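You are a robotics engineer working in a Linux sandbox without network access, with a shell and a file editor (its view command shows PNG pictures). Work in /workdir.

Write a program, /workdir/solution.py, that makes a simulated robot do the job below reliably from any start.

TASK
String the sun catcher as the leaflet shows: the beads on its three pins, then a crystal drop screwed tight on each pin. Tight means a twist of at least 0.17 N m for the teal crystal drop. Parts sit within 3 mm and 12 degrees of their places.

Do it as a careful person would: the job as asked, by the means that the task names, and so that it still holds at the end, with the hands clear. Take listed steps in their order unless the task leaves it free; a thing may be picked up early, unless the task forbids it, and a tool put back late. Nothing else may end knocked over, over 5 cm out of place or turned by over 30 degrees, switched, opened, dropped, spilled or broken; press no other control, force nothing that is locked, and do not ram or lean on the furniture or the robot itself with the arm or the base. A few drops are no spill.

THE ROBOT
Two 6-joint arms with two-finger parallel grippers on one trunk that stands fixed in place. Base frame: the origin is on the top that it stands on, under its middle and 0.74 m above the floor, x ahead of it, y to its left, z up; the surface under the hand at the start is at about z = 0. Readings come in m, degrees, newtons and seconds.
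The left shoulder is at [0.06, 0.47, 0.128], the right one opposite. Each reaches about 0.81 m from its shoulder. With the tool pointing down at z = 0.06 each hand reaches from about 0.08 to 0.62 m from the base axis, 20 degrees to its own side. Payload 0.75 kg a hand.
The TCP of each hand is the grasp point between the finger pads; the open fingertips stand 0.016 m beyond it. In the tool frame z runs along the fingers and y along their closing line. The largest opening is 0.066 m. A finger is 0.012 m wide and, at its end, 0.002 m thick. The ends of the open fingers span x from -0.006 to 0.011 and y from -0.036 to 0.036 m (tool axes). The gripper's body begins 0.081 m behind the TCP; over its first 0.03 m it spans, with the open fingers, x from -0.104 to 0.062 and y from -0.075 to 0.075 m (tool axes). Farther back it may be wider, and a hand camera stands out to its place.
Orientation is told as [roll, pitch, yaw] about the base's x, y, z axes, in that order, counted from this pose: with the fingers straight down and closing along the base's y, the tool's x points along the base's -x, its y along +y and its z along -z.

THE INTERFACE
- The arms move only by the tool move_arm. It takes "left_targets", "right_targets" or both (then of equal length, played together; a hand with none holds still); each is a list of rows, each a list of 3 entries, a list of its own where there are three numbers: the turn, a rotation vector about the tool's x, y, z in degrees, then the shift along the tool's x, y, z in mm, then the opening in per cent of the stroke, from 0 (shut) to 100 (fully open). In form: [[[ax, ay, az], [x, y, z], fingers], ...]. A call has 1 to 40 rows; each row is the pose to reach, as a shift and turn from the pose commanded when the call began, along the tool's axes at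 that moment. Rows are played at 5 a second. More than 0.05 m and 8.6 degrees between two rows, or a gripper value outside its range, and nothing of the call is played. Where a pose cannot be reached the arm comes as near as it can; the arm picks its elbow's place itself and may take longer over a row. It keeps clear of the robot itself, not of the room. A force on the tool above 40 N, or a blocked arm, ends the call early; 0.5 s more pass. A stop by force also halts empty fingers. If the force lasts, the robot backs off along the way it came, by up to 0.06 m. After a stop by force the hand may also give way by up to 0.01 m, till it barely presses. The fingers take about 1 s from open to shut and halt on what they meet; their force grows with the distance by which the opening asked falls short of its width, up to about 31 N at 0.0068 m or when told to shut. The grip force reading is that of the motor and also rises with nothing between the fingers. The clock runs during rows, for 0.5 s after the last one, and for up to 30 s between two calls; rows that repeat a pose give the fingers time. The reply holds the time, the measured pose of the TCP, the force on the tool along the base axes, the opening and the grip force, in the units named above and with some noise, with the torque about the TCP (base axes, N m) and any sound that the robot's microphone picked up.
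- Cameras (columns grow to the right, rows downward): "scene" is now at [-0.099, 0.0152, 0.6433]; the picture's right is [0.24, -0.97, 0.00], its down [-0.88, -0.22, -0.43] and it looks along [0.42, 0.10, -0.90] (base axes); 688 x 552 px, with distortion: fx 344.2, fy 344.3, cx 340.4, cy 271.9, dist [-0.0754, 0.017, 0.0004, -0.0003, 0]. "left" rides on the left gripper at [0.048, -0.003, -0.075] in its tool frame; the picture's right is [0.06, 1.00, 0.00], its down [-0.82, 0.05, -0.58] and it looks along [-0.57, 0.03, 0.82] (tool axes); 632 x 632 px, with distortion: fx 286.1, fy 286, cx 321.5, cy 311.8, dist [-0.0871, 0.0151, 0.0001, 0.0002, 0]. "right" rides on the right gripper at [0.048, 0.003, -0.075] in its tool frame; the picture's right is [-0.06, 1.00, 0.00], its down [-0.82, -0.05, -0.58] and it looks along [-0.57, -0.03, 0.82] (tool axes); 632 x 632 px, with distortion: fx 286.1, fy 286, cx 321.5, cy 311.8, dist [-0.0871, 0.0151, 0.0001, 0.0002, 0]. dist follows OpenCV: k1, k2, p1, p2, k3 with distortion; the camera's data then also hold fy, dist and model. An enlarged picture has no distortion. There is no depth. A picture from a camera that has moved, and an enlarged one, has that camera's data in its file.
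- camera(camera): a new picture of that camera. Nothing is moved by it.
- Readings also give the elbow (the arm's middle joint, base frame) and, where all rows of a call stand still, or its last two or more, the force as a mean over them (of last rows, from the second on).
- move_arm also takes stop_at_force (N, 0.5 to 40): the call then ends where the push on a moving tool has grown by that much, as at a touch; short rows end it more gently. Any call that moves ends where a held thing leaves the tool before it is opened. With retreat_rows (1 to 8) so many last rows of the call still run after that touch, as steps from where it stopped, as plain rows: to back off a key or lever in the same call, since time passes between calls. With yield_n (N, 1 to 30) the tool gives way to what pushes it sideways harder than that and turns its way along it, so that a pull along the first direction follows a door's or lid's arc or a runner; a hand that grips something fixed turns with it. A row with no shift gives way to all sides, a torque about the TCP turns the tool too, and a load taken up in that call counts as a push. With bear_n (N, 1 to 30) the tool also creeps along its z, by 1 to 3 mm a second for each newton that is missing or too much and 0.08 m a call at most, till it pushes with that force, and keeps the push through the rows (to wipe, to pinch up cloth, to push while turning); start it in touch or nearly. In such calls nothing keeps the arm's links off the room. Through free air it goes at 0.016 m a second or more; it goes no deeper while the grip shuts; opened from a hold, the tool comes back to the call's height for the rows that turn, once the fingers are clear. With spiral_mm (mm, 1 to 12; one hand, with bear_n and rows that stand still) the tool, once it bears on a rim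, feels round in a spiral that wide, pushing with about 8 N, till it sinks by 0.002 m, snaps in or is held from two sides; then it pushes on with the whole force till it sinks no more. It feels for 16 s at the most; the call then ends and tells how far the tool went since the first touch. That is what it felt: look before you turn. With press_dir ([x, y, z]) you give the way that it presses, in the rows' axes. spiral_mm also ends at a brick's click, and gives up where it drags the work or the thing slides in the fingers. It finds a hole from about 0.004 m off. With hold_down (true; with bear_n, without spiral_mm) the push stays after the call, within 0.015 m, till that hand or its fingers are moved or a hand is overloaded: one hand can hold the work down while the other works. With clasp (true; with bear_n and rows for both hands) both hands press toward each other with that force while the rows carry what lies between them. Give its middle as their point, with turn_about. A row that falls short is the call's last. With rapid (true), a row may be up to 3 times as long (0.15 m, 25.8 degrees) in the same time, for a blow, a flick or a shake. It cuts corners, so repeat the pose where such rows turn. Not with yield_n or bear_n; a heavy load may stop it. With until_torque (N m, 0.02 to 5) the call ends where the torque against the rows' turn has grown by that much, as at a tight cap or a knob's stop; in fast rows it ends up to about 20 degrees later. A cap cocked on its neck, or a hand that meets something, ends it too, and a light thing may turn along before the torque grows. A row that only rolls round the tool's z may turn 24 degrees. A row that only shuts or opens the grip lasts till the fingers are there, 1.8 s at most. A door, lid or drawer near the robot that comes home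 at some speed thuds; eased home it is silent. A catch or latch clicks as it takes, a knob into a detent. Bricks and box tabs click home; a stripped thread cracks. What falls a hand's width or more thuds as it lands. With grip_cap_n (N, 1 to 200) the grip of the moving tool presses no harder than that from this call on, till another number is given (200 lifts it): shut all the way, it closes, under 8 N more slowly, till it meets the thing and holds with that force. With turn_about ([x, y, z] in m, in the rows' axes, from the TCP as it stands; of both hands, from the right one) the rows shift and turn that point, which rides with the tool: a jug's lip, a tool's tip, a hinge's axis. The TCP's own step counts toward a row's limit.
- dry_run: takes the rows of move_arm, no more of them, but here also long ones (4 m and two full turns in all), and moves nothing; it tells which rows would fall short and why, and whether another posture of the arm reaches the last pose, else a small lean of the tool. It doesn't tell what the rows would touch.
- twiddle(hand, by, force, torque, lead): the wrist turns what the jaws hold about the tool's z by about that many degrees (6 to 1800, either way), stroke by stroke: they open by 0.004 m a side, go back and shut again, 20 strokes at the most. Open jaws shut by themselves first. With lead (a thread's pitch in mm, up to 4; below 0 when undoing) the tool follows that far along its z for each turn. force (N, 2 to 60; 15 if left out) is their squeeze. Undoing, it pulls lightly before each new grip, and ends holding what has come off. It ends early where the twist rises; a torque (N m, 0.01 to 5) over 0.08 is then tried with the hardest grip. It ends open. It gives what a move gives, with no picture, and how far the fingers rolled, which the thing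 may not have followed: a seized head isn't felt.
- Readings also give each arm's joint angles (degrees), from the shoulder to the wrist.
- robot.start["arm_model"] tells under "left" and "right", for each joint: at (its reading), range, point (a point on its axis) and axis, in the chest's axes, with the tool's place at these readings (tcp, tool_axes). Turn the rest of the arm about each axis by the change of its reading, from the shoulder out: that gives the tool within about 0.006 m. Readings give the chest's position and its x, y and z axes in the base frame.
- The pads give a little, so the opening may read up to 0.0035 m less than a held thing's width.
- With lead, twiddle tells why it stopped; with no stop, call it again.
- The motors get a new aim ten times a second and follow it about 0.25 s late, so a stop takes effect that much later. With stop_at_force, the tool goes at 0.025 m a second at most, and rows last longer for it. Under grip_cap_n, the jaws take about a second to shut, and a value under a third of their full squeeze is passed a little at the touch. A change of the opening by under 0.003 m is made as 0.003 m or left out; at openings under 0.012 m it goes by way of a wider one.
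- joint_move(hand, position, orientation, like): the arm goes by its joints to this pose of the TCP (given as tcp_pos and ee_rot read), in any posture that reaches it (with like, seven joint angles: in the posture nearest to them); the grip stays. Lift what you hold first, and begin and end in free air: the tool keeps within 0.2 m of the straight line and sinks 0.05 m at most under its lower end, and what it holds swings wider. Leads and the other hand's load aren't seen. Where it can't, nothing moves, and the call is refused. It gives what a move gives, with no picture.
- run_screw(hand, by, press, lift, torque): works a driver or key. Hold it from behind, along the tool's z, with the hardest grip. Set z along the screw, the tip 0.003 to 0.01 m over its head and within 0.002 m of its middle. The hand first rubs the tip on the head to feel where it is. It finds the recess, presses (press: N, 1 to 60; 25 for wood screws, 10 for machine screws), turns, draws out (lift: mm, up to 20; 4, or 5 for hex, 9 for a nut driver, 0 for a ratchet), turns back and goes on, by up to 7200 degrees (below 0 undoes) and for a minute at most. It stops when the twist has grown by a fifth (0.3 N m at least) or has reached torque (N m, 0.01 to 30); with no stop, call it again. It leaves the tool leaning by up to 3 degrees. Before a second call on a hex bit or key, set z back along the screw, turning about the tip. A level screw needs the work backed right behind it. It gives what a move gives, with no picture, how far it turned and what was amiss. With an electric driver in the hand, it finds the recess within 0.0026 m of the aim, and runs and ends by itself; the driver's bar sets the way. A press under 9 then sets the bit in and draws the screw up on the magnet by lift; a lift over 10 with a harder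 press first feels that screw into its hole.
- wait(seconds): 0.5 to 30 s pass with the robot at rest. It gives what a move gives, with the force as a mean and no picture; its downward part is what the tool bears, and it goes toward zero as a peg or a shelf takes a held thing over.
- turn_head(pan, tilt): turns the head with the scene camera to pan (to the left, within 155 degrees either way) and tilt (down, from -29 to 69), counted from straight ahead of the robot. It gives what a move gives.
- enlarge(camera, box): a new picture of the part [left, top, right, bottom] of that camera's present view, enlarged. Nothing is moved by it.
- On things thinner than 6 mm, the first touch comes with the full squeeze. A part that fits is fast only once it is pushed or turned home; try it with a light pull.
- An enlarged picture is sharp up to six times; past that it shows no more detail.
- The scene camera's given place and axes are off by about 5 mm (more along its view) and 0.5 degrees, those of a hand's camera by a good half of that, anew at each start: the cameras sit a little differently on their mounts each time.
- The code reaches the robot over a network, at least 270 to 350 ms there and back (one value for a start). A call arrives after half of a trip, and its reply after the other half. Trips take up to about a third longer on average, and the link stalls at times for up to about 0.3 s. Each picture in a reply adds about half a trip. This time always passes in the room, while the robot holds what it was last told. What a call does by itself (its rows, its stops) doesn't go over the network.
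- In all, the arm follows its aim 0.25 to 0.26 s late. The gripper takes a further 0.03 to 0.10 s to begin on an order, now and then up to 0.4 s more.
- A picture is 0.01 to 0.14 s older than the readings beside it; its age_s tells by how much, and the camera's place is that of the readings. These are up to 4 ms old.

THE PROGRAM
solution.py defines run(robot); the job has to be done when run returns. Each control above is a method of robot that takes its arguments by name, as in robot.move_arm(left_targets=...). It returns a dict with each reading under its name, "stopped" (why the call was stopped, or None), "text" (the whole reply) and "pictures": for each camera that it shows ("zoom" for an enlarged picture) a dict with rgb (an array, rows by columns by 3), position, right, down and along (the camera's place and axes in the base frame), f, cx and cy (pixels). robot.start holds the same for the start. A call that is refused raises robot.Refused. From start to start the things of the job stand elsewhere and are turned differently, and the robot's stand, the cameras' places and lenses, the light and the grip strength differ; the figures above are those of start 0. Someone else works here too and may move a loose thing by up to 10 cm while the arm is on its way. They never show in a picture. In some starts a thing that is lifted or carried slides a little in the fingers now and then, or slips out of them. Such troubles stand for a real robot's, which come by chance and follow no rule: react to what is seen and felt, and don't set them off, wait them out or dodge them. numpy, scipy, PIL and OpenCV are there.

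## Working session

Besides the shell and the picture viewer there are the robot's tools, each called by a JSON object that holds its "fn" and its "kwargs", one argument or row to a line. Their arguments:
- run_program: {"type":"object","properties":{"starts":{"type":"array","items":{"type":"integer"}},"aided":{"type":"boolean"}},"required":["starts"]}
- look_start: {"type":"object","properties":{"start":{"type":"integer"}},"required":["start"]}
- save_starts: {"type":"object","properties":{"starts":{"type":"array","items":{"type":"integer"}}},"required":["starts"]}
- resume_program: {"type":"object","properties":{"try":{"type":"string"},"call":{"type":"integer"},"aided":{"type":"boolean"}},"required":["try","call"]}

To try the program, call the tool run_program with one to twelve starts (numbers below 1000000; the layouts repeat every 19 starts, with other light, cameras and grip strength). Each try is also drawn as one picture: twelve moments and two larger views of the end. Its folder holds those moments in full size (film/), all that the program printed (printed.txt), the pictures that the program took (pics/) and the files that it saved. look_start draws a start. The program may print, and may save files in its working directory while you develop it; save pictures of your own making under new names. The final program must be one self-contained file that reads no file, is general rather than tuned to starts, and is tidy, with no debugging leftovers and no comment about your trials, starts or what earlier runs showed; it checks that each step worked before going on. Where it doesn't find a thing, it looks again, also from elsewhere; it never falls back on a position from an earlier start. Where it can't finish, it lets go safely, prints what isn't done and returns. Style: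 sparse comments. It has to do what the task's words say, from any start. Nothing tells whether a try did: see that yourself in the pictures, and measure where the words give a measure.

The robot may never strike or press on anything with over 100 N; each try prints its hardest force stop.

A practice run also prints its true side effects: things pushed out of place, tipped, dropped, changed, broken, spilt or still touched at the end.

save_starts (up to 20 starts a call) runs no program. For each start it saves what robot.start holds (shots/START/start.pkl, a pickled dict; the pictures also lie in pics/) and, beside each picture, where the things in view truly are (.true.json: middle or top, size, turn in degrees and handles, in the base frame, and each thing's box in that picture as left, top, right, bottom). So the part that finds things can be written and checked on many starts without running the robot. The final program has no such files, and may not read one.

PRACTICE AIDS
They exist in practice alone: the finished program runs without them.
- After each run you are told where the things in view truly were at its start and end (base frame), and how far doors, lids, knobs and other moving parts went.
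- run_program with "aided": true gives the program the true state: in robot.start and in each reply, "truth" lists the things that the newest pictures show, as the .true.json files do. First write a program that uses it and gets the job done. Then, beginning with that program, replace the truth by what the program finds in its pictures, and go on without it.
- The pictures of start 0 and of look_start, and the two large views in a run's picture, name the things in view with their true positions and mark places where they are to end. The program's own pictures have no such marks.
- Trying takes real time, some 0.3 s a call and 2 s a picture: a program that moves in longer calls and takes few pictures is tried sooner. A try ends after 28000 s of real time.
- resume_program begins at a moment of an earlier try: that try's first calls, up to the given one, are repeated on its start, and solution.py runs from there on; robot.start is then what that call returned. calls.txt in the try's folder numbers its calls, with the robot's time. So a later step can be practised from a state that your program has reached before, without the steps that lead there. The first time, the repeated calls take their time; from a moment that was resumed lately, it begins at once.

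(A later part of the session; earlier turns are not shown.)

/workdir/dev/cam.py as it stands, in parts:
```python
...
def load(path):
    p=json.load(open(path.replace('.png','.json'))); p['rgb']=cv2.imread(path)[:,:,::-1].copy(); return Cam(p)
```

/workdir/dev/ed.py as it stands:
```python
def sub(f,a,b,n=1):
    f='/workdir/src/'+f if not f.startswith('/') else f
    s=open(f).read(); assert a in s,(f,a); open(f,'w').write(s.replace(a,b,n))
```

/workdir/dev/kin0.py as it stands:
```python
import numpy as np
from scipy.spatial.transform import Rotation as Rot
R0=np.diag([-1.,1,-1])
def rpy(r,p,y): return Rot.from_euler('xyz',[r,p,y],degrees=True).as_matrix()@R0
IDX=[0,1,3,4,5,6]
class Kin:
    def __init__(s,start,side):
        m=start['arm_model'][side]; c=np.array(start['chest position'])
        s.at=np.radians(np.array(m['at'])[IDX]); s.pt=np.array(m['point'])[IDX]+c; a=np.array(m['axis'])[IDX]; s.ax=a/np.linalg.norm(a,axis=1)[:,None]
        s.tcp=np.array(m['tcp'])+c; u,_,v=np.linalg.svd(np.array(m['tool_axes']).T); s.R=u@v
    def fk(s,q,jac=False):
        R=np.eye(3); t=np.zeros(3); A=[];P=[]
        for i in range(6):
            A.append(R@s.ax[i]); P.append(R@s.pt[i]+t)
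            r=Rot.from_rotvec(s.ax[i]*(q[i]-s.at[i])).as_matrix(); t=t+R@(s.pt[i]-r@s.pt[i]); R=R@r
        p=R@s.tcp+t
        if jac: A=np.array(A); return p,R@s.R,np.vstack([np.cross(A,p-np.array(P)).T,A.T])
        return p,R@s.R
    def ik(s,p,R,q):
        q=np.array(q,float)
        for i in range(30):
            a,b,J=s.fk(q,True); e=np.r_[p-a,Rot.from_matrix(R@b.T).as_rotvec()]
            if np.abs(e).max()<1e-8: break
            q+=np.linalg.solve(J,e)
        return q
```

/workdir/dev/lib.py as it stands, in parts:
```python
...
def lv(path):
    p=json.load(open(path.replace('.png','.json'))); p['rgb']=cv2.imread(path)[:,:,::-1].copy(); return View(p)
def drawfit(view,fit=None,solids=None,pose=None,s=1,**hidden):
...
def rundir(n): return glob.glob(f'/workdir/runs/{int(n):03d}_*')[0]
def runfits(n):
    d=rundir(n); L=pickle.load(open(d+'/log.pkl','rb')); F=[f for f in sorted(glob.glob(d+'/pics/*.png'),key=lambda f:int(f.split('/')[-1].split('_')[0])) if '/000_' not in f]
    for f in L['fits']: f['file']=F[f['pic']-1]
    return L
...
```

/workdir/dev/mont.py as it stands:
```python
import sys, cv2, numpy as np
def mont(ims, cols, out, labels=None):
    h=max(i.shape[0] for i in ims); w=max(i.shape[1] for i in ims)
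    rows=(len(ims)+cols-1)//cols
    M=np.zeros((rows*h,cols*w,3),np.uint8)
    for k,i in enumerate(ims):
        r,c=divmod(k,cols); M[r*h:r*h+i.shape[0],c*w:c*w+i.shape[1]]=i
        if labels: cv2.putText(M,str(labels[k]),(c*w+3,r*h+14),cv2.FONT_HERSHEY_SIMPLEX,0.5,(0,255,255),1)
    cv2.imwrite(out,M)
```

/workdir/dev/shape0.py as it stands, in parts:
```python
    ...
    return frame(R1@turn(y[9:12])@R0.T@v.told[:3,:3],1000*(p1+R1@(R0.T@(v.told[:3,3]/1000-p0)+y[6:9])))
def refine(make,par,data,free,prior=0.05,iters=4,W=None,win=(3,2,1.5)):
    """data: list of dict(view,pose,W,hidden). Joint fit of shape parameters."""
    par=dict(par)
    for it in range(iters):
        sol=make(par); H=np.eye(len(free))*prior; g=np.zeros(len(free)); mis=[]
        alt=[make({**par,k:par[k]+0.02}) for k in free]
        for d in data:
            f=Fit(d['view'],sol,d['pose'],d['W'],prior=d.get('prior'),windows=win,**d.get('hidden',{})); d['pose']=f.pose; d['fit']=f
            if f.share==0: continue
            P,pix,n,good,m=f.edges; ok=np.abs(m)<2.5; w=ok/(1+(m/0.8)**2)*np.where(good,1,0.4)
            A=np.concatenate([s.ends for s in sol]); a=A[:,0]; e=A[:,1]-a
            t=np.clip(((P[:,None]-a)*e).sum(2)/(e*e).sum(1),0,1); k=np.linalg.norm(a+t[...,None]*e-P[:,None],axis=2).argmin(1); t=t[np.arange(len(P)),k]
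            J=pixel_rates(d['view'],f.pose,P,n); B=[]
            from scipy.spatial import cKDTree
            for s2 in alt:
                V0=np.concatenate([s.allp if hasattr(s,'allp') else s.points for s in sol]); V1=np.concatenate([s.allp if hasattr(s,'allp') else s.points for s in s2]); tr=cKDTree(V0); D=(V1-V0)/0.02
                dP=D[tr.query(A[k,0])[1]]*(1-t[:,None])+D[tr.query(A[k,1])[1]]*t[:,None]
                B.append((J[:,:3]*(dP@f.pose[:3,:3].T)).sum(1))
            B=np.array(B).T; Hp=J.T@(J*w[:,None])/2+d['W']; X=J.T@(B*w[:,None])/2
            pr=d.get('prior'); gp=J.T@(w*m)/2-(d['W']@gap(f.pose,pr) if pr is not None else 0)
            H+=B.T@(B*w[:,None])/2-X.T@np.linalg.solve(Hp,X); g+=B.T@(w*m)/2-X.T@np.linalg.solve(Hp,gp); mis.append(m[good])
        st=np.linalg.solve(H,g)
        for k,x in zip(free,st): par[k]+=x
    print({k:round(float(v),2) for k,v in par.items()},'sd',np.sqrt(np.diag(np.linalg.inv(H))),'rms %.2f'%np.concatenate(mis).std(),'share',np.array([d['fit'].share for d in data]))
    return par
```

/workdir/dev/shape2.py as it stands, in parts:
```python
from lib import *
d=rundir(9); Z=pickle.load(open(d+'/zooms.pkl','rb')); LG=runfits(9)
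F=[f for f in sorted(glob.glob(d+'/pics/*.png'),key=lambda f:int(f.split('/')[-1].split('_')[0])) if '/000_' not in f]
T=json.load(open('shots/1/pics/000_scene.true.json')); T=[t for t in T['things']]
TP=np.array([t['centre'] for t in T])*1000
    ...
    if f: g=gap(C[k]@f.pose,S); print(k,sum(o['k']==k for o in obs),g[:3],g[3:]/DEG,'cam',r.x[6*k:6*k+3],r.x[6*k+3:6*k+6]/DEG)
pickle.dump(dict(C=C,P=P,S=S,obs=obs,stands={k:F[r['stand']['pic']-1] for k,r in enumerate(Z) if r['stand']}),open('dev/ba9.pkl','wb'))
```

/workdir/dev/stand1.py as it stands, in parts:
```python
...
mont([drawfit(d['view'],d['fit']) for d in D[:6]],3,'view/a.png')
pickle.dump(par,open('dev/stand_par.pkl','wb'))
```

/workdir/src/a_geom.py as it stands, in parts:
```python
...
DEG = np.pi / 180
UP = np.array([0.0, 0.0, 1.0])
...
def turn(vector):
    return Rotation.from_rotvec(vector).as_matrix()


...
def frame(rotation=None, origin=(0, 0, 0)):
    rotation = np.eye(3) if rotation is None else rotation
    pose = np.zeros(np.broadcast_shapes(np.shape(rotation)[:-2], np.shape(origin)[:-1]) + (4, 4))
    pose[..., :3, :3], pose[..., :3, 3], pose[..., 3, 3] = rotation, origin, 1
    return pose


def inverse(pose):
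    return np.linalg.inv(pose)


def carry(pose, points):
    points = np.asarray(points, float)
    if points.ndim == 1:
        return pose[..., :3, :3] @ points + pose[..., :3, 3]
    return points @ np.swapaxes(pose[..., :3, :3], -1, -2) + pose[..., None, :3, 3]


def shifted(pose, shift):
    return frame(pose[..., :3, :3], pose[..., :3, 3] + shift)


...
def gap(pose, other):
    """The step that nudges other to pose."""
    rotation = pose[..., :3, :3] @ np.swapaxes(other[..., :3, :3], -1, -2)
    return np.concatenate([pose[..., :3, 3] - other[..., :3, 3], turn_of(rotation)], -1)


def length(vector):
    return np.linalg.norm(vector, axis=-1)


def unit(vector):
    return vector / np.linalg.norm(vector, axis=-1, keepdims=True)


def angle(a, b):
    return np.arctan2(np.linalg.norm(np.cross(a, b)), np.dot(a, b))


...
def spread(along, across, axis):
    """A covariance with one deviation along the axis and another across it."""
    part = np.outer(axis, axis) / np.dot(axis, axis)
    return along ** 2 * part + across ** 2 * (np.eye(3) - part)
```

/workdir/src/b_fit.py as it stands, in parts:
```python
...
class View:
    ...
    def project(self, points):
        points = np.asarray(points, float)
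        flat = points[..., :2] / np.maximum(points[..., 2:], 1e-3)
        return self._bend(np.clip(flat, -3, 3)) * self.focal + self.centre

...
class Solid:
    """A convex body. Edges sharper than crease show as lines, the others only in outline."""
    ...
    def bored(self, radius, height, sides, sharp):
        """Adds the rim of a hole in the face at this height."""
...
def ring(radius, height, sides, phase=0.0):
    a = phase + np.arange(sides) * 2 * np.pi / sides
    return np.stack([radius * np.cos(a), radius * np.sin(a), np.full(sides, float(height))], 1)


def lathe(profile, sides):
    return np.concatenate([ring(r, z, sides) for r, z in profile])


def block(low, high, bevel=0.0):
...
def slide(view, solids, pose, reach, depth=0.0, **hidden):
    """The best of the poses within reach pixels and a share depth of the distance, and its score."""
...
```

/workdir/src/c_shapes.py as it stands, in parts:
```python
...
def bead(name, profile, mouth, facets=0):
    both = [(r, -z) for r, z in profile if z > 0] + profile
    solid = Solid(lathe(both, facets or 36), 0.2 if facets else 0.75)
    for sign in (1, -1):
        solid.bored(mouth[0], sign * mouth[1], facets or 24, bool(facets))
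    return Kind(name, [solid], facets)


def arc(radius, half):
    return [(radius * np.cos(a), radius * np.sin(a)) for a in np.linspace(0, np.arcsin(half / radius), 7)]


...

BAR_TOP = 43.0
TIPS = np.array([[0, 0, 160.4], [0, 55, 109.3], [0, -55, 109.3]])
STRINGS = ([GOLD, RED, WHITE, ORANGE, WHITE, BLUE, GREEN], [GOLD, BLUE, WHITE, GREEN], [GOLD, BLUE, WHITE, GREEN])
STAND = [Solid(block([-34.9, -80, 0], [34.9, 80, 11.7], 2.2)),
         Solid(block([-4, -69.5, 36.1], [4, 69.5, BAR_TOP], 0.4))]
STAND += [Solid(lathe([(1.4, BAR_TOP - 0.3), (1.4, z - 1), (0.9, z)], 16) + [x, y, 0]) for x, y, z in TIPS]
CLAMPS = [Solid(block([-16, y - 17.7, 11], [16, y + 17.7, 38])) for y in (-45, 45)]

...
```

View /workdir/view/a.png

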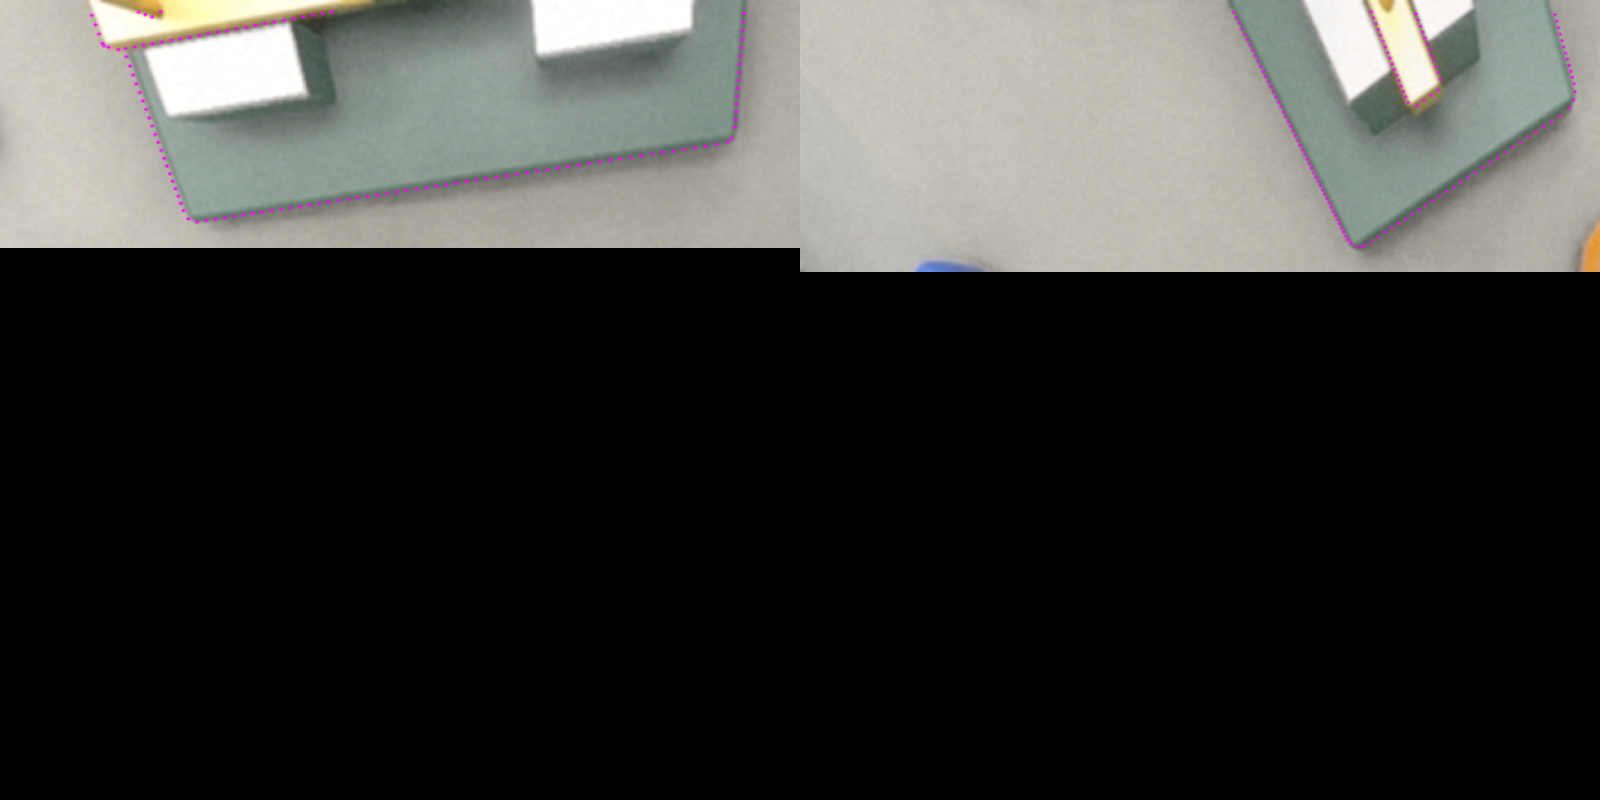

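```bash
cd /workdir; cat > dev/shape3.py <<'E'
from lib import *
src=open('dev/shape0.py').read(); exec(src[src.index('def refine'):])
B=pickle.load(open('dev/ba9.pkl','rb')); LG=runfits(9); L8=runfits(8)
def make(p):
    S=[block([-p['hx'],-p['hy'],p['z0']],[p['hx'],p['hy'],p['z1']],p['bv']),block([-p['bw'],-p['bl'],p['zb']],[p['bw'],p['bl'],p['zt']],0.4)]
    S+=[lathe([(p['r'],p['zt']-.3),(p['r'],z-1),(p['r']-.5,z)],16)+[0,y,0] for y,z in ((0,p['tm']),(p['py'],p['ts']),(-p['py'],p['ts']))]
    S+=[block([x*p['cx0'] if x>0 else -p['cx1'],y*p['cy']-p['cl'],p['cz']-2],[p['cx1'] if x>0 else -p['cx0'],y*p['cy']+p['cl'],p['cz']]) for x in (-1,1) for y in (-1,1)][:0]
    return [Solid(carry(frame(turn(UP*p['yaw']/100),[p['x'],p['y'],0]),s)) for s in S]
par=dict(hx=35,hy=80,z0=2,z1=14.7,bv=2.2,bw=4,bl=69.5,zb=39,zt=46,r=1.4,tm=163.4,ts=112.3,py=55,x=0,y=0,yaw=0,cx0=4,cx1=15,cy=45,cl=15,cz=41)
S=frame(turn(UP*-0.09*DEG),[234.66,109.38,0]); data=[]
def cov(pose): return dict(covers=[(c,shifted(pose,pose[:3,2]*3),1) for c in CLAMPS])
for k in (0,1,2,3,4,8):
    pose=inverse(B['C'][k])@S; data.append(dict(view=lv(B['stands'][k]),pose=pose,prior=pose,W=np.diag(1/np.repeat([.05,.02*DEG],3)**2),hidden=cov(pose)))
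for f in LG['fits'][:9]+L8['fits'][:9]:
    if f['tag']=='stand' and f['pose'] is not None:
        pose=f['pose']@frame(None,[0,0,-3]); data.append(dict(view=lv(f['file']),pose=pose,W=np.diag(1/np.repeat([5,2*DEG],3)**2),hidden=cov(pose)))
free='hx hy z0 z1 bv bw bl zb zt r tm ts py x y yaw'.split()
par=refine(make,par,data,free,iters=4,win=(4,3,2))
par=refine(make,par,data,free,iters=4)
pickle.dump(par,open('dev/stand_par.pkl','wb'))
ims=[drawfit(d['view'],d['fit'],s=1.3) for d in (data[0],data[7])]; mont(ims,2,'view/a.png')
E
python3 dev/shape3.py
```

```text
{'hx': 34.72, 'hy': 79.74, 'z0': 1.54, 'z1': 14.08, 'bv': 1.41, 'bw': 3.93, 'bl': 69.61, 'zb': 38.56, 'zt': 45.74, 'r': 1.36, 'tm': 163.29, 'ts': 112.23, 'py': 54.99, 'x': 0.33, 'y': 0.3, 'yaw': 0.08, 'cx0': 4.0, 'cx1': 15.0, 'cy': 45.0, 'cl': 15.0, 'cz': 41.0} sd [0.03 0.05 0.16 0.16 0.15 0.03 0.07 0.13 0.12 0.01 0.14 0.16 0.04 0.03 0.04 0.04] rms 0.42 share [0.93 0.46 0.65 0.96 0.72 0.76 0.91 0.88 0.97 0.91 0.87 0.94 0.92 0.83 0.87 0.98 0.92 0.85 0.95]
{'hx': 34.67, 'hy': 79.69, 'z0': 1.58, 'z1': 14.02, 'bv': 1.23, 'bw': 3.91, 'bl': 69.74, 'zb': 38.52, 'zt': 45.73, 'r': 1.36, 'tm': 163.27, 'ts': 112.18, 'py': 55.02, 'x': 0.35, 'y': 0.31, 'yaw': 0.08, 'cx0': 4.0, 'cx1': 15.0, 'cy': 45.0, 'cl': 15.0, 'cz': 41.0} sd [0.03 0.05 0.17 0.16 0.16 0.03 0.06 0.13 0.12 0.01 0.14 0.15 0.04 0.03 0.04 0.04] rms 0.42 share [0.94 0.46 0.63 0.96 0.73 0.76 0.89 0.88 0.97 0.92 0.85 0.94 0.93 0.85 0.88 0.98 0.91 0.84 0.95]
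```

View /workdir/view/a.png

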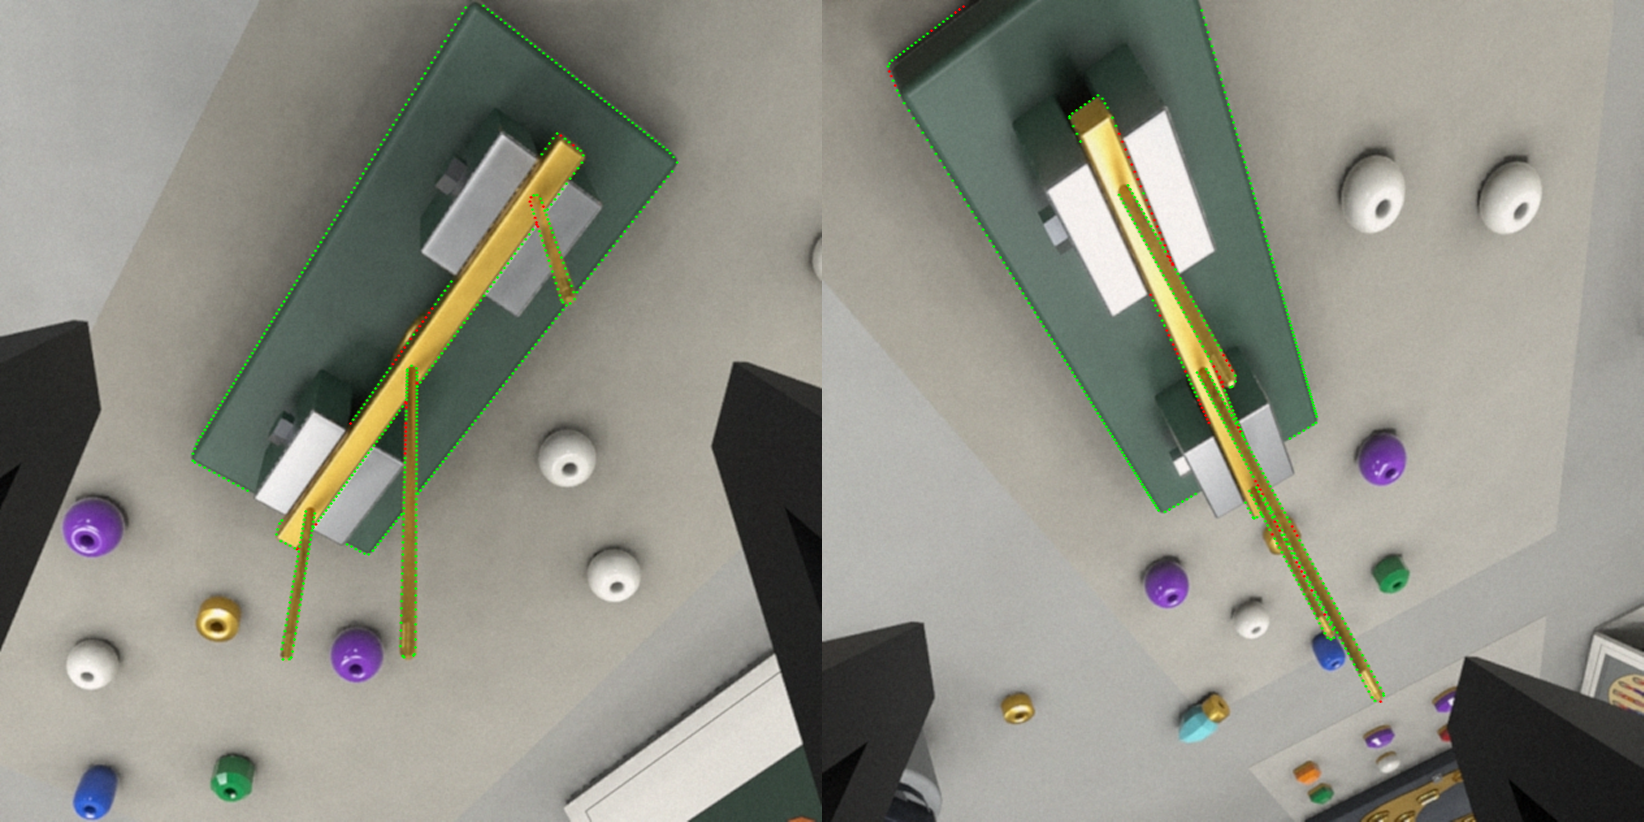

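```bash
cd /workdir; python3 - <<'E'
import sys; sys.path.insert(0,'dev')
from ed import sub
sub('c_shapes.py','''BAR_TOP = 43.0
TIPS = np.array([[0, 0, 160.4], [0, 55, 109.3], [0, -55, 109.3]])''','''BAR_TOP = 45.9
TIPS = np.array([[0, 0, 163.3], [0, 55, 112.2], [0, -55, 112.2]])''')
sub('c_shapes.py','''block([-34.9, -80, 0], [34.9, 80, 11.7], 2.2)''','''block([-34.7, -79.7, 1.6], [34.7, 79.7, 14], 1.3)''')
sub('c_shapes.py','''block([-4, -69.5, 36.1], [4, 69.5, BAR_TOP], 0.4)''','''block([-3.9, -69.7, 38.5], [3.9, 69.7, BAR_TOP], 0.4)''')
sub('c_shapes.py','''block([-16, y - 17.7, 11], [16, y + 17.7, 38])''','''block([-16, y - 17.7, 13], [16, y + 17.7, 41])''')
E
cat > dev/shape4.py <<'E'
from lib import *
src=open('dev/shape0.py').read(); exec(src[src.index('def refine'):])
B=pickle.load(open('dev/ba9.pkl','rb')); ims=[]
d=rundir(9); Z=pickle.load(open(d+'/zooms.pkl','rb'))
F=[f for f in sorted(glob.glob(d+'/pics/*.png'),key=lambda f:int(f.split('/')[-1].split('_')[0])) if '/000_' not in f]
T=json.load(open('shots/1/pics/000_scene.true.json'))['things']
for name,R,H,init in (('red',10,8.5,[10.3,10,9,7.6,5.5]),('white',9,7.5,[9.4,9.2,8.5,7.3,5.3]),('blue',8.5,10,[8.5,8.4,8,7.2,5.9])):
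    def make(p):
        prof=[(p['r%d'%i],H*i/4) for i in range(5)]; both=[(r,-z) for r,z in prof if z>0]+prof
        s=Solid(lathe(both,36)); return [s]
    data=[]
    for k,r in enumerate(Z):
        for nm,place,pic in r['zooms']:
            j=length(B['P']-place).argmin()
            if nm==name and k not in (5,6,7) and length(B['P'][j]-place)<12:
                pose=inverse(B['C'][k])@frame(None,[*B['P'][j][:2],H]); v=lv(F[pic-1]); u=unit(pose[:3,3])
                sol=make({'r%d'%i:x for i,x in enumerate(init)}); st,_=slide(v,sol,pose,12)
                data.append(dict(view=v,pose=st,prior=pose,W=np.linalg.inv(block_diag(spread(.25,1,u),(.05*DEG)**2*np.eye(3))),ang=angle(-u,pose[:3,2])/DEG))
    print(name,np.array([x['ang'] for x in data]))
    par={'r%d'%i:x for i,x in enumerate(init)}
    par=refine(make,par,data,list(par),prior=3,iters=3,win=(6,4,3)); par=refine(make,par,data,list(par),prior=3,iters=4)
    for x in sorted(data,key=lambda x:-x['ang'])[:3]:
        im=drawfit(x['view'],x['fit'],s=2); c=(x['view'].project(x['pose'][:3,3])*2).astype(int); im=cv2.copyMakeBorder(im,250,250,250,250,0); ims.append(cv2.resize(im[c[1]:c[1]+500,c[0]:c[0]+500],(400,400),interpolation=cv2.INTER_AREA))
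mont(ims,3,'view/a.png')
E
python3 dev/shape4.py
```

```text
red [28.15 39.19 31.69]
{'r0': 10.22, 'r1': 9.99, 'r2': 8.99, 'r3': 7.5, 'r4': 5.5} sd [0.04 0.03 0.03 0.07 0.58] rms 0.49 share [0.94 0.93 0.86]
{'r0': 10.22, 'r1': 9.98, 'r2': 9.0, 'r3': 7.49, 'r4': 5.5} sd [0.04 0.03 0.03 0.07 0.58] rms 0.51 share [0.91 0.95 0.87]
white [28.88 40.18 23.4  18.19 12.97 24.93 25.85 33.35 14.71 24.04]
{'r0': 9.5, 'r1': 9.32, 'r2': 8.73, 'r3': 7.68, 'r4': 5.3} sd [0.01 0.01 0.01 0.03 0.58] rms 0.22 share [1. 1. 1. 1. 1. 1. 1. 1. 1. 1.]
{'r0': 9.5, 'r1': 9.32, 'r2': 8.73, 'r3': 7.69, 'r4': 5.3} sd [0.01 0.01 0.01 0.03 0.58] rms 0.22 share [1. 1. 1. 1. 1. 1. 1. 1. 1. 1.]
blue [24.78 39.64 48.22]
{'r0': 8.26, 'r1': 8.29, 'r2': 8.08, 'r3': 7.05, 'r4': 6.06} sd [0.58 0.04 0.03 0.06 0.03] rms 0.55 share [0.72 0.65 0.66]
{'r0': 8.09, 'r1': 8.13, 'r2': 8.1, 'r3': 7.05, 'r4': 6.05} sd [0.06 0.05 0.03 0.58 0.02] rms 0.48 share [0.85 0.68 0.76]
```

View /workdir/view/a.png

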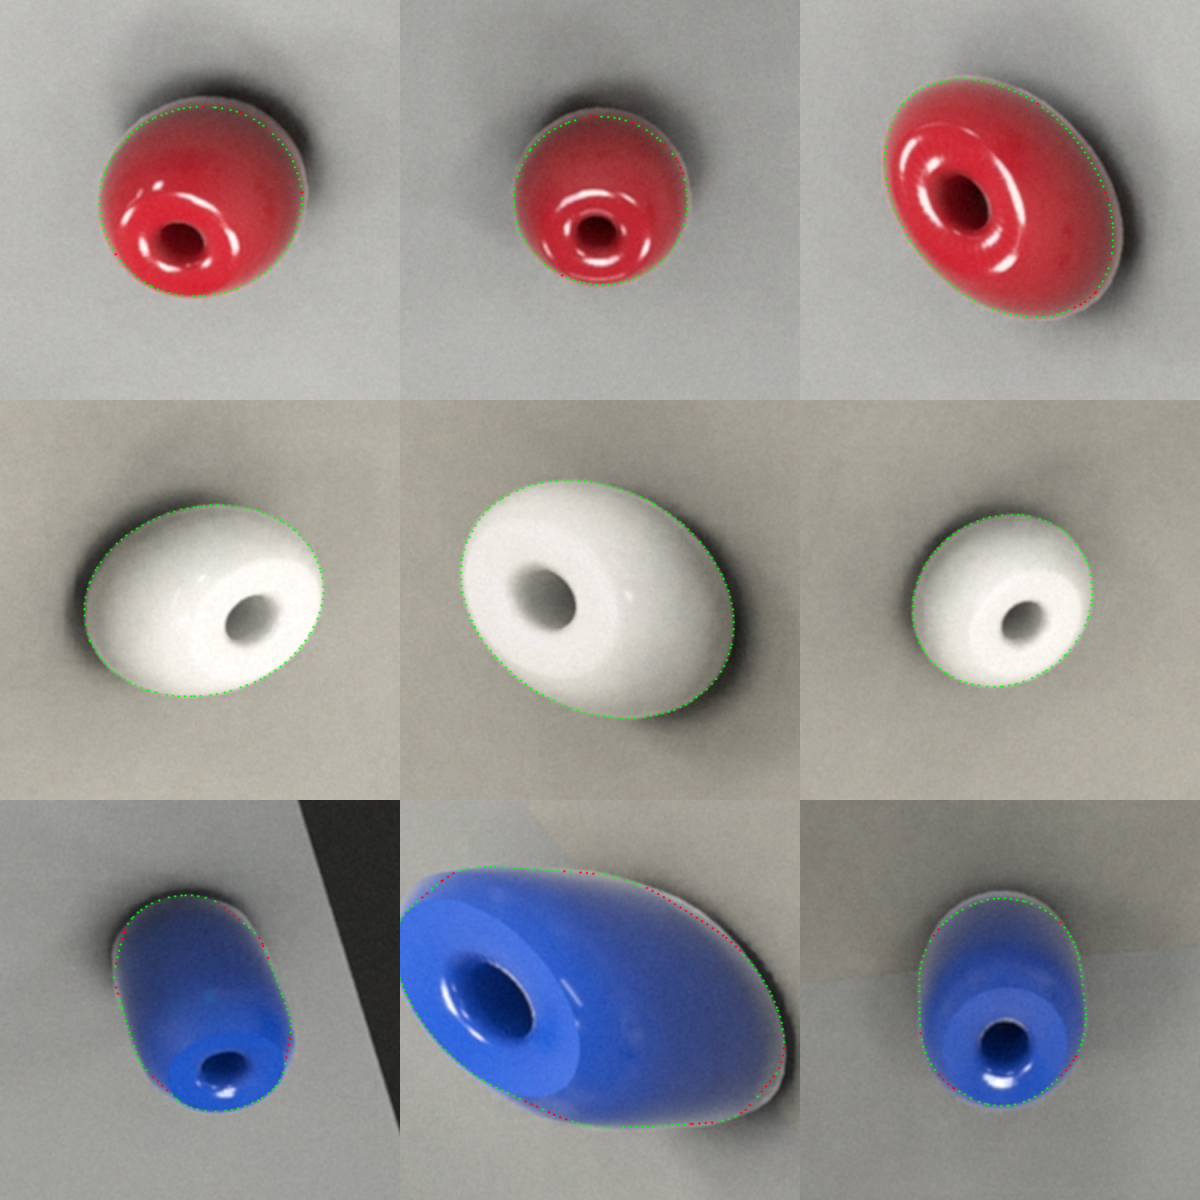

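```bash
cd /workdir; sed -i "s/('red',10,8.5,\[10.3,10,9,7.6,5.5\]),('white',9,7.5,\[9.4,9.2,8.5,7.3,5.3\]),('blue',8.5,10,\[8.5,8.4,8,7.2,5.9\])/('red',10,8.5,[10.5,10.28,9.6,8.34,6.16]),('blue',8.5,10,[8.5,8.49,8.45,7.9,6.5])/; s/st,_=slide(v,sol,pose,12)/st=pose/; s/spread(.25,1,u)/spread(.25,.15,u)/; s/k not in (5,6,7)/k not in (6,7)/" dev/shape4.py; python3 dev/shape4.py
```

```text
red [28.15 39.19 31.69]
{'r0': 10.14, 'r1': 10.15, 'r2': 9.5, 'r3': 8.25, 'r4': 6.16} sd [0.1  0.03 0.02 0.05 0.58] rms 0.42 share [0.95 0.88 0.92]
{'r0': 10.16, 'r1': 10.06, 'r2': 9.51, 'r3': 8.23, 'r4': 6.16} sd [0.08 0.03 0.02 0.05 0.58] rms 0.45 share [0.97 0.96 0.99]
blue [24.78 39.64 48.22 34.85 44.77]
{'r0': 8.36, 'r1': 8.33, 'r2': 8.15, 'r3': 7.74, 'r4': 6.41} sd [0.58 0.03 0.03 0.02 0.02] rms 0.63 share [0.62 0.43 0.58 0.53 0.64]
{'r0': 8.24, 'r1': 8.22, 'r2': 8.08, 'r3': 7.71, 'r4': 6.2} sd [0.58 0.02 0.02 0.02 0.02] rms 0.54 share [0.79 0.76 0.7  0.88 0.72]
```

View /workdir/view/a.png

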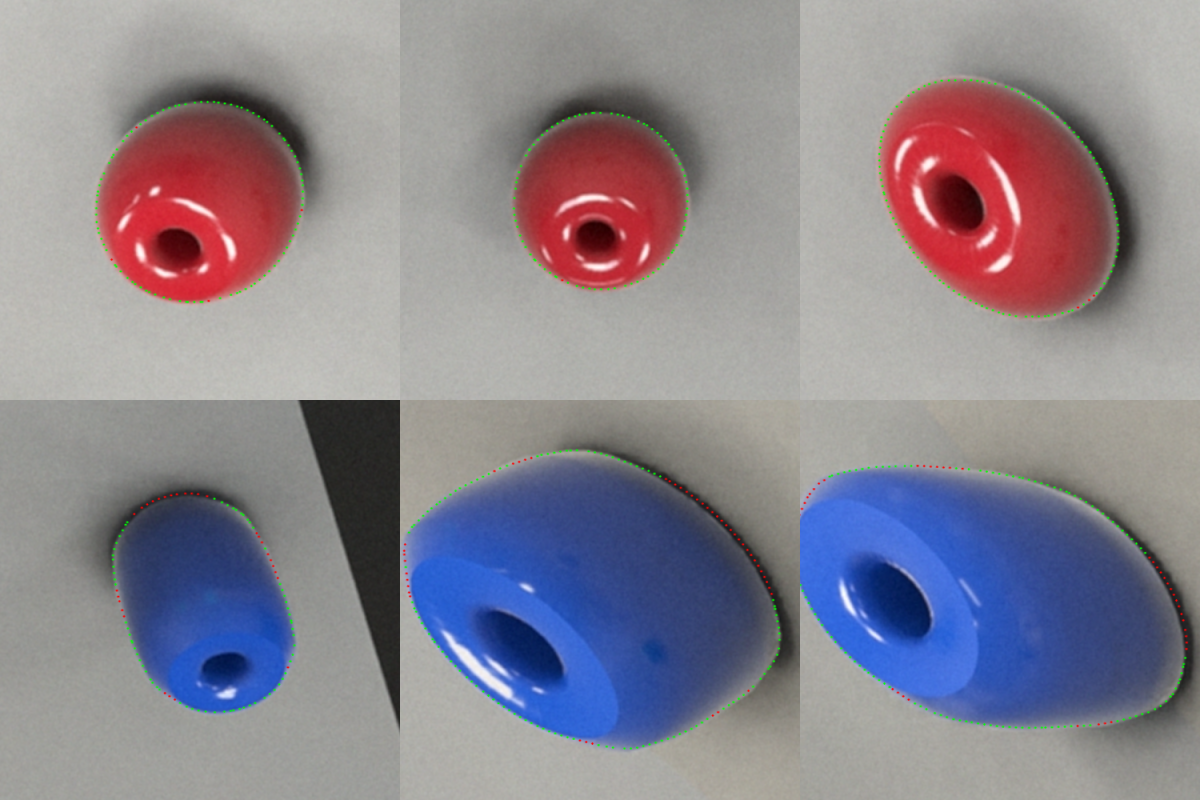

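```bash
cd /workdir; cat > dev/shape5.py <<'E'
from lib import *
src=open('dev/shape0.py').read(); exec(src[src.index('def refine'):])
B=pickle.load(open('dev/ba9.pkl','rb')); ims=[]
d=rundir(9); Z=pickle.load(open(d+'/zooms.pkl','rb'))
F=[f for f in sorted(glob.glob(d+'/pics/*.png'),key=lambda f:int(f.split('/')[-1].split('_')[0])) if '/000_' not in f]
def make(p):
    prof=[(p['r0'],0),(p['r1'],p['z1']),(p['r2'],p['h'])]; both=[(r,-z) for r,z in prof if z>0]+prof
    s=Solid(lathe(both,36),0.6); s.bored(p['m'],p['mz'],24,False); s.allp=np.vstack([s.points,ring(p['m'],p['mz'],24)]); return [s]
par=dict(r0=8.4,r1=8,z1=7,r2=6,h=10,m=2.3,mz=9.1); data=[]
for k,r in enumerate(Z):
    for nm,place,pic in r['zooms']:
        j=length(B['P']-place).argmin()
        if nm=='blue' and k not in (6,7) and length(B['P'][j]-place)<12:
            pose=inverse(B['C'][k])@frame(None,[*B['P'][j][:2],10]); v=lv(F[pic-1]); u=unit(pose[:3,3])
            st,_=slide(v,make(par),pose,25); print(k,gap(st,pose)[:3])
            data.append(dict(view=v,pose=st,prior=pose,W=np.linalg.inv(block_diag(spread(.4,1,u),(.2*DEG)**2*np.eye(3)))))
for w in ((8,6,4),(4,3,2),(3,2,1.5)): par=refine(make,par,data,'r0 r1 z1 r2 m h'.split(),prior=3,iters=4,win=w)
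for x in data:
    im=drawfit(x['view'],x['fit'],s=2); c=(x['view'].project(x['pose'][:3,3])*2).astype(int); im=cv2.copyMakeBorder(im,300,300,300,300,0); ims.append(cv2.resize(im[c[1]:c[1]+600,c[0]:c[0]+600],(450,450),interpolation=cv2.INTER_AREA))
mont(ims,3,'view/a.png')
E
python3 dev/shape5.py
```

```text
2 [0.   0.33 0.  ]
4 [0.26 0.52 0.  ]
4 [0. 0. 0.]
5 [0. 0. 0.]
5 [0.81 0.54 0.  ]
{'r0': 8.36, 'r1': 7.76, 'z1': 7.5, 'r2': 5.98, 'h': 10.13, 'm': 2.06, 'mz': 9.1} sd [0.03 0.02 0.07 0.01 0.03 0.03] rms 0.51 share [0.74 0.77 0.83 0.83 0.81]
{'r0': 8.36, 'r1': 7.71, 'z1': 7.68, 'r2': 5.98, 'h': 10.12, 'm': 2.04, 'mz': 9.1} sd [0.03 0.02 0.06 0.01 0.03 0.03] rms 0.43 share [0.71 0.76 0.82 0.78 0.81]
{'r0': 8.37, 'r1': 7.7, 'z1': 7.72, 'r2': 5.98, 'h': 10.11, 'm': 2.04, 'mz': 9.1} sd [0.03 0.02 0.06 0.01 0.04 0.03] rms 0.42 share [0.71 0.75 0.81 0.76 0.79]
```

View /workdir/view/a.png

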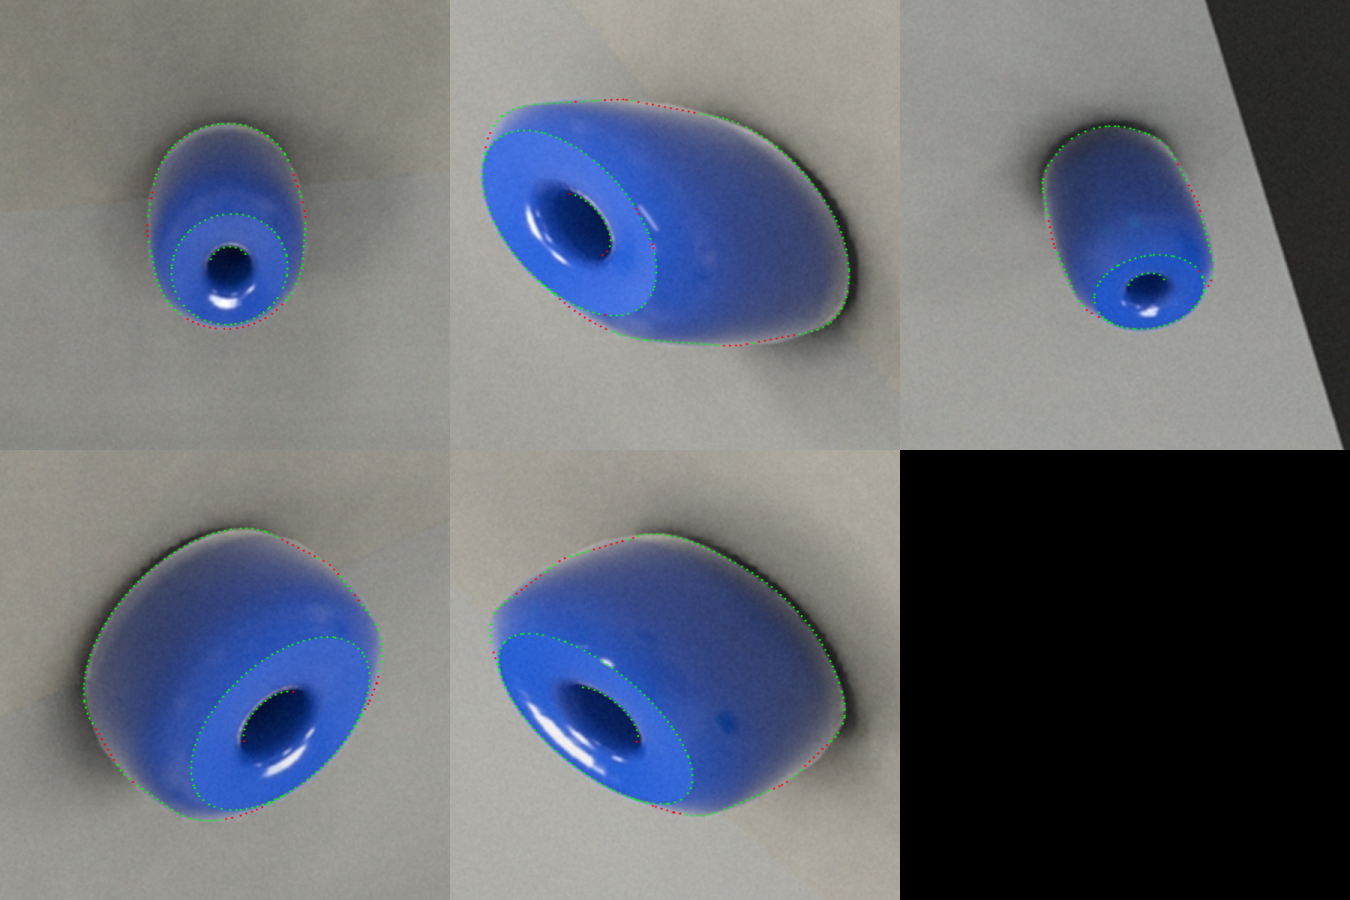

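```bash
cd /workdir; sed -i "s/par=dict(r0=8.4,r1=8,z1=7,r2=6,h=10,m=2.3,mz=9.1)/par=dict(r0=8.5,r1=7.5,z1=8,r2=6,h=10,m=2.2,mz=9.2)/; s/'r0 r1 z1 r2 m h'/'r0 r1 z1 r2 m'/; s/((8,6,4),(4,3,2),(3,2,1.5))/((4,3,2),(3,2,1.5))/" dev/shape5.py; python3 dev/shape5.py
cat > dev/shape6.py <<'E'
from lib import *
src=open('dev/shape0.py').read(); exec(src[src.index('def refine'):])
B=pickle.load(open('dev/ba9.pkl','rb'))
for name,R,H,mz in (('red',10.42,8.5,7.6),('white',9.5,7.5,6.6),('gold',8,5,4.3)):
    def make(p):
        k=bead(name,arc(p['R'],H) if name!='gold' else [(p['R'],p['z']),(7.3,4.5),(6,5)],(p['m'],p['mz'])); s=k.solids[0]; s.allp=np.vstack([s.points,ring(p['m'],p['mz'],24)]); return [s]
    par=dict(R=R,m=2.25,mz=mz,z=3.8); data=[]
    for o in B['obs']:
        if o['name']==name and o['k'] not in (6,7):
            pose=inverse(B['C'][o['k']])@frame(None,[*B['P'][o['j']][:2],H]); u=unit(pose[:3,3])
            data.append(dict(view=lv(o['file']),pose=pose,prior=pose,W=np.linalg.inv(block_diag(spread(.25,.1,u),(.1*DEG)**2*np.eye(3)))))
    par=refine(make,par,data,['R','m','mz']+['z']*(name=='gold'),prior=3,iters=4,win=(5,4,3,2)); print(np.round([d['fit'].rim_share for d in data],2))
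E
python3 dev/shape6.py
```

```text
2 [0.   0.33 0.  ]
4 [0.26 0.52 0.  ]
4 [0. 0. 0.]
5 [0. 0. 0.]
5 [0.81 0.54 0.  ]
{'r0': 8.44, 'r1': 7.66, 'z1': 7.81, 'r2': 5.99, 'h': 10.0, 'm': 2.17, 'mz': 9.2} sd [0.03 0.02 0.06 0.01 0.03] rms 0.40 share [0.66 0.74 0.79 0.76 0.78]
{'r0': 8.42, 'r1': 7.66, 'z1': 7.81, 'r2': 5.99, 'h': 10.0, 'm': 2.17, 'mz': 9.2} sd [0.03 0.02 0.05 0.01 0.03] rms 0.41 share [0.65 0.73 0.8  0.76 0.77]
{'R': 10.38, 'm': 2.27, 'mz': 8.12, 'z': 3.8} sd [0.02 0.13 0.26] rms 0.47 share [0.9  0.88 0.85]
[1. 1. 1.]
{'R': 9.5, 'm': 2.32, 'mz': 6.8, 'z': 3.8} sd [0.01 0.05 0.12] rms 0.22 share [1. 1. 1. 1. 1. 1. 1. 1. 1. 1. 1.]
[1. 1. 1. 1. 1. 1. 1. 1. 1. 1. 1.]
{'R': 7.99, 'm': 2.36, 'mz': 4.31, 'z': 3.8} sd [0.01 0.05 0.13 0.02] rms 0.28 share [0.92 0.99 0.92 0.96 0.99 0.98]
[1.   0.59 1.   0.67 0.92 0.83]
```

```bash
cd /workdir; for cfg in "3.33,6.67,8.4:8.42,7.85,7.0" "2.5,5,7.5:8.47,8.2,7.5" "4,6,8:8.35,8.05,7.3"; do z=${cfg%%:*}; r=${cfg##*:}; python3 - "$z" "$r" <<'E'
import sys,re
s=open('dev/shape5.py').read(); z=sys.argv[1].split(','); r=sys.argv[2].split(',')
s=s.replace("prof=[(p['r0'],0),(p['r1'],p['z1']),(p['r2'],p['h'])]","prof=[(p['r0'],0),(p['a'],%s),(p['b'],%s),(p['c'],%s),(p['r2'],10)]"%tuple(z))
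s=s.replace("r1=7.5,z1=8","a=%s,b=%s,c=%s"%tuple(r)).replace("'r0 r1 z1 r2 m'","'r0 a b c r2 m'").replace("print(k,gap(st,pose)[:3])","").replace("((4,3,2),(3,2,1.5))","((4,3,2),)")
sys.path.insert(0,'dev'); exec(s)
E
done
```

```text
{'r0': 8.28, 'a': 8.29, 'b': 7.88, 'c': 6.89, 'r2': 6.0, 'h': 10.0, 'm': 2.18, 'mz': 9.2} sd [0.58 0.02 0.02 0.58 0.01 0.03] rms 0.47 share [0.67 0.67 0.74 0.56 0.69]
{'r0': 8.29, 'a': 8.31, 'b': 8.1, 'c': 7.72, 'r2': 5.99, 'h': 10.0, 'm': 2.16, 'mz': 9.2} sd [0.58 0.02 0.03 0.02 0.01 0.03] rms 0.49 share [0.71 0.75 0.76 0.79 0.76]
{'r0': 8.23, 'a': 8.26, 'b': 7.99, 'c': 7.53, 'r2': 5.99, 'h': 10.0, 'm': 2.17, 'mz': 9.2} sd [0.05 0.02 0.02 0.02 0.01 0.03] rms 0.53 share [0.72 0.72 0.78 0.75 0.78]
```

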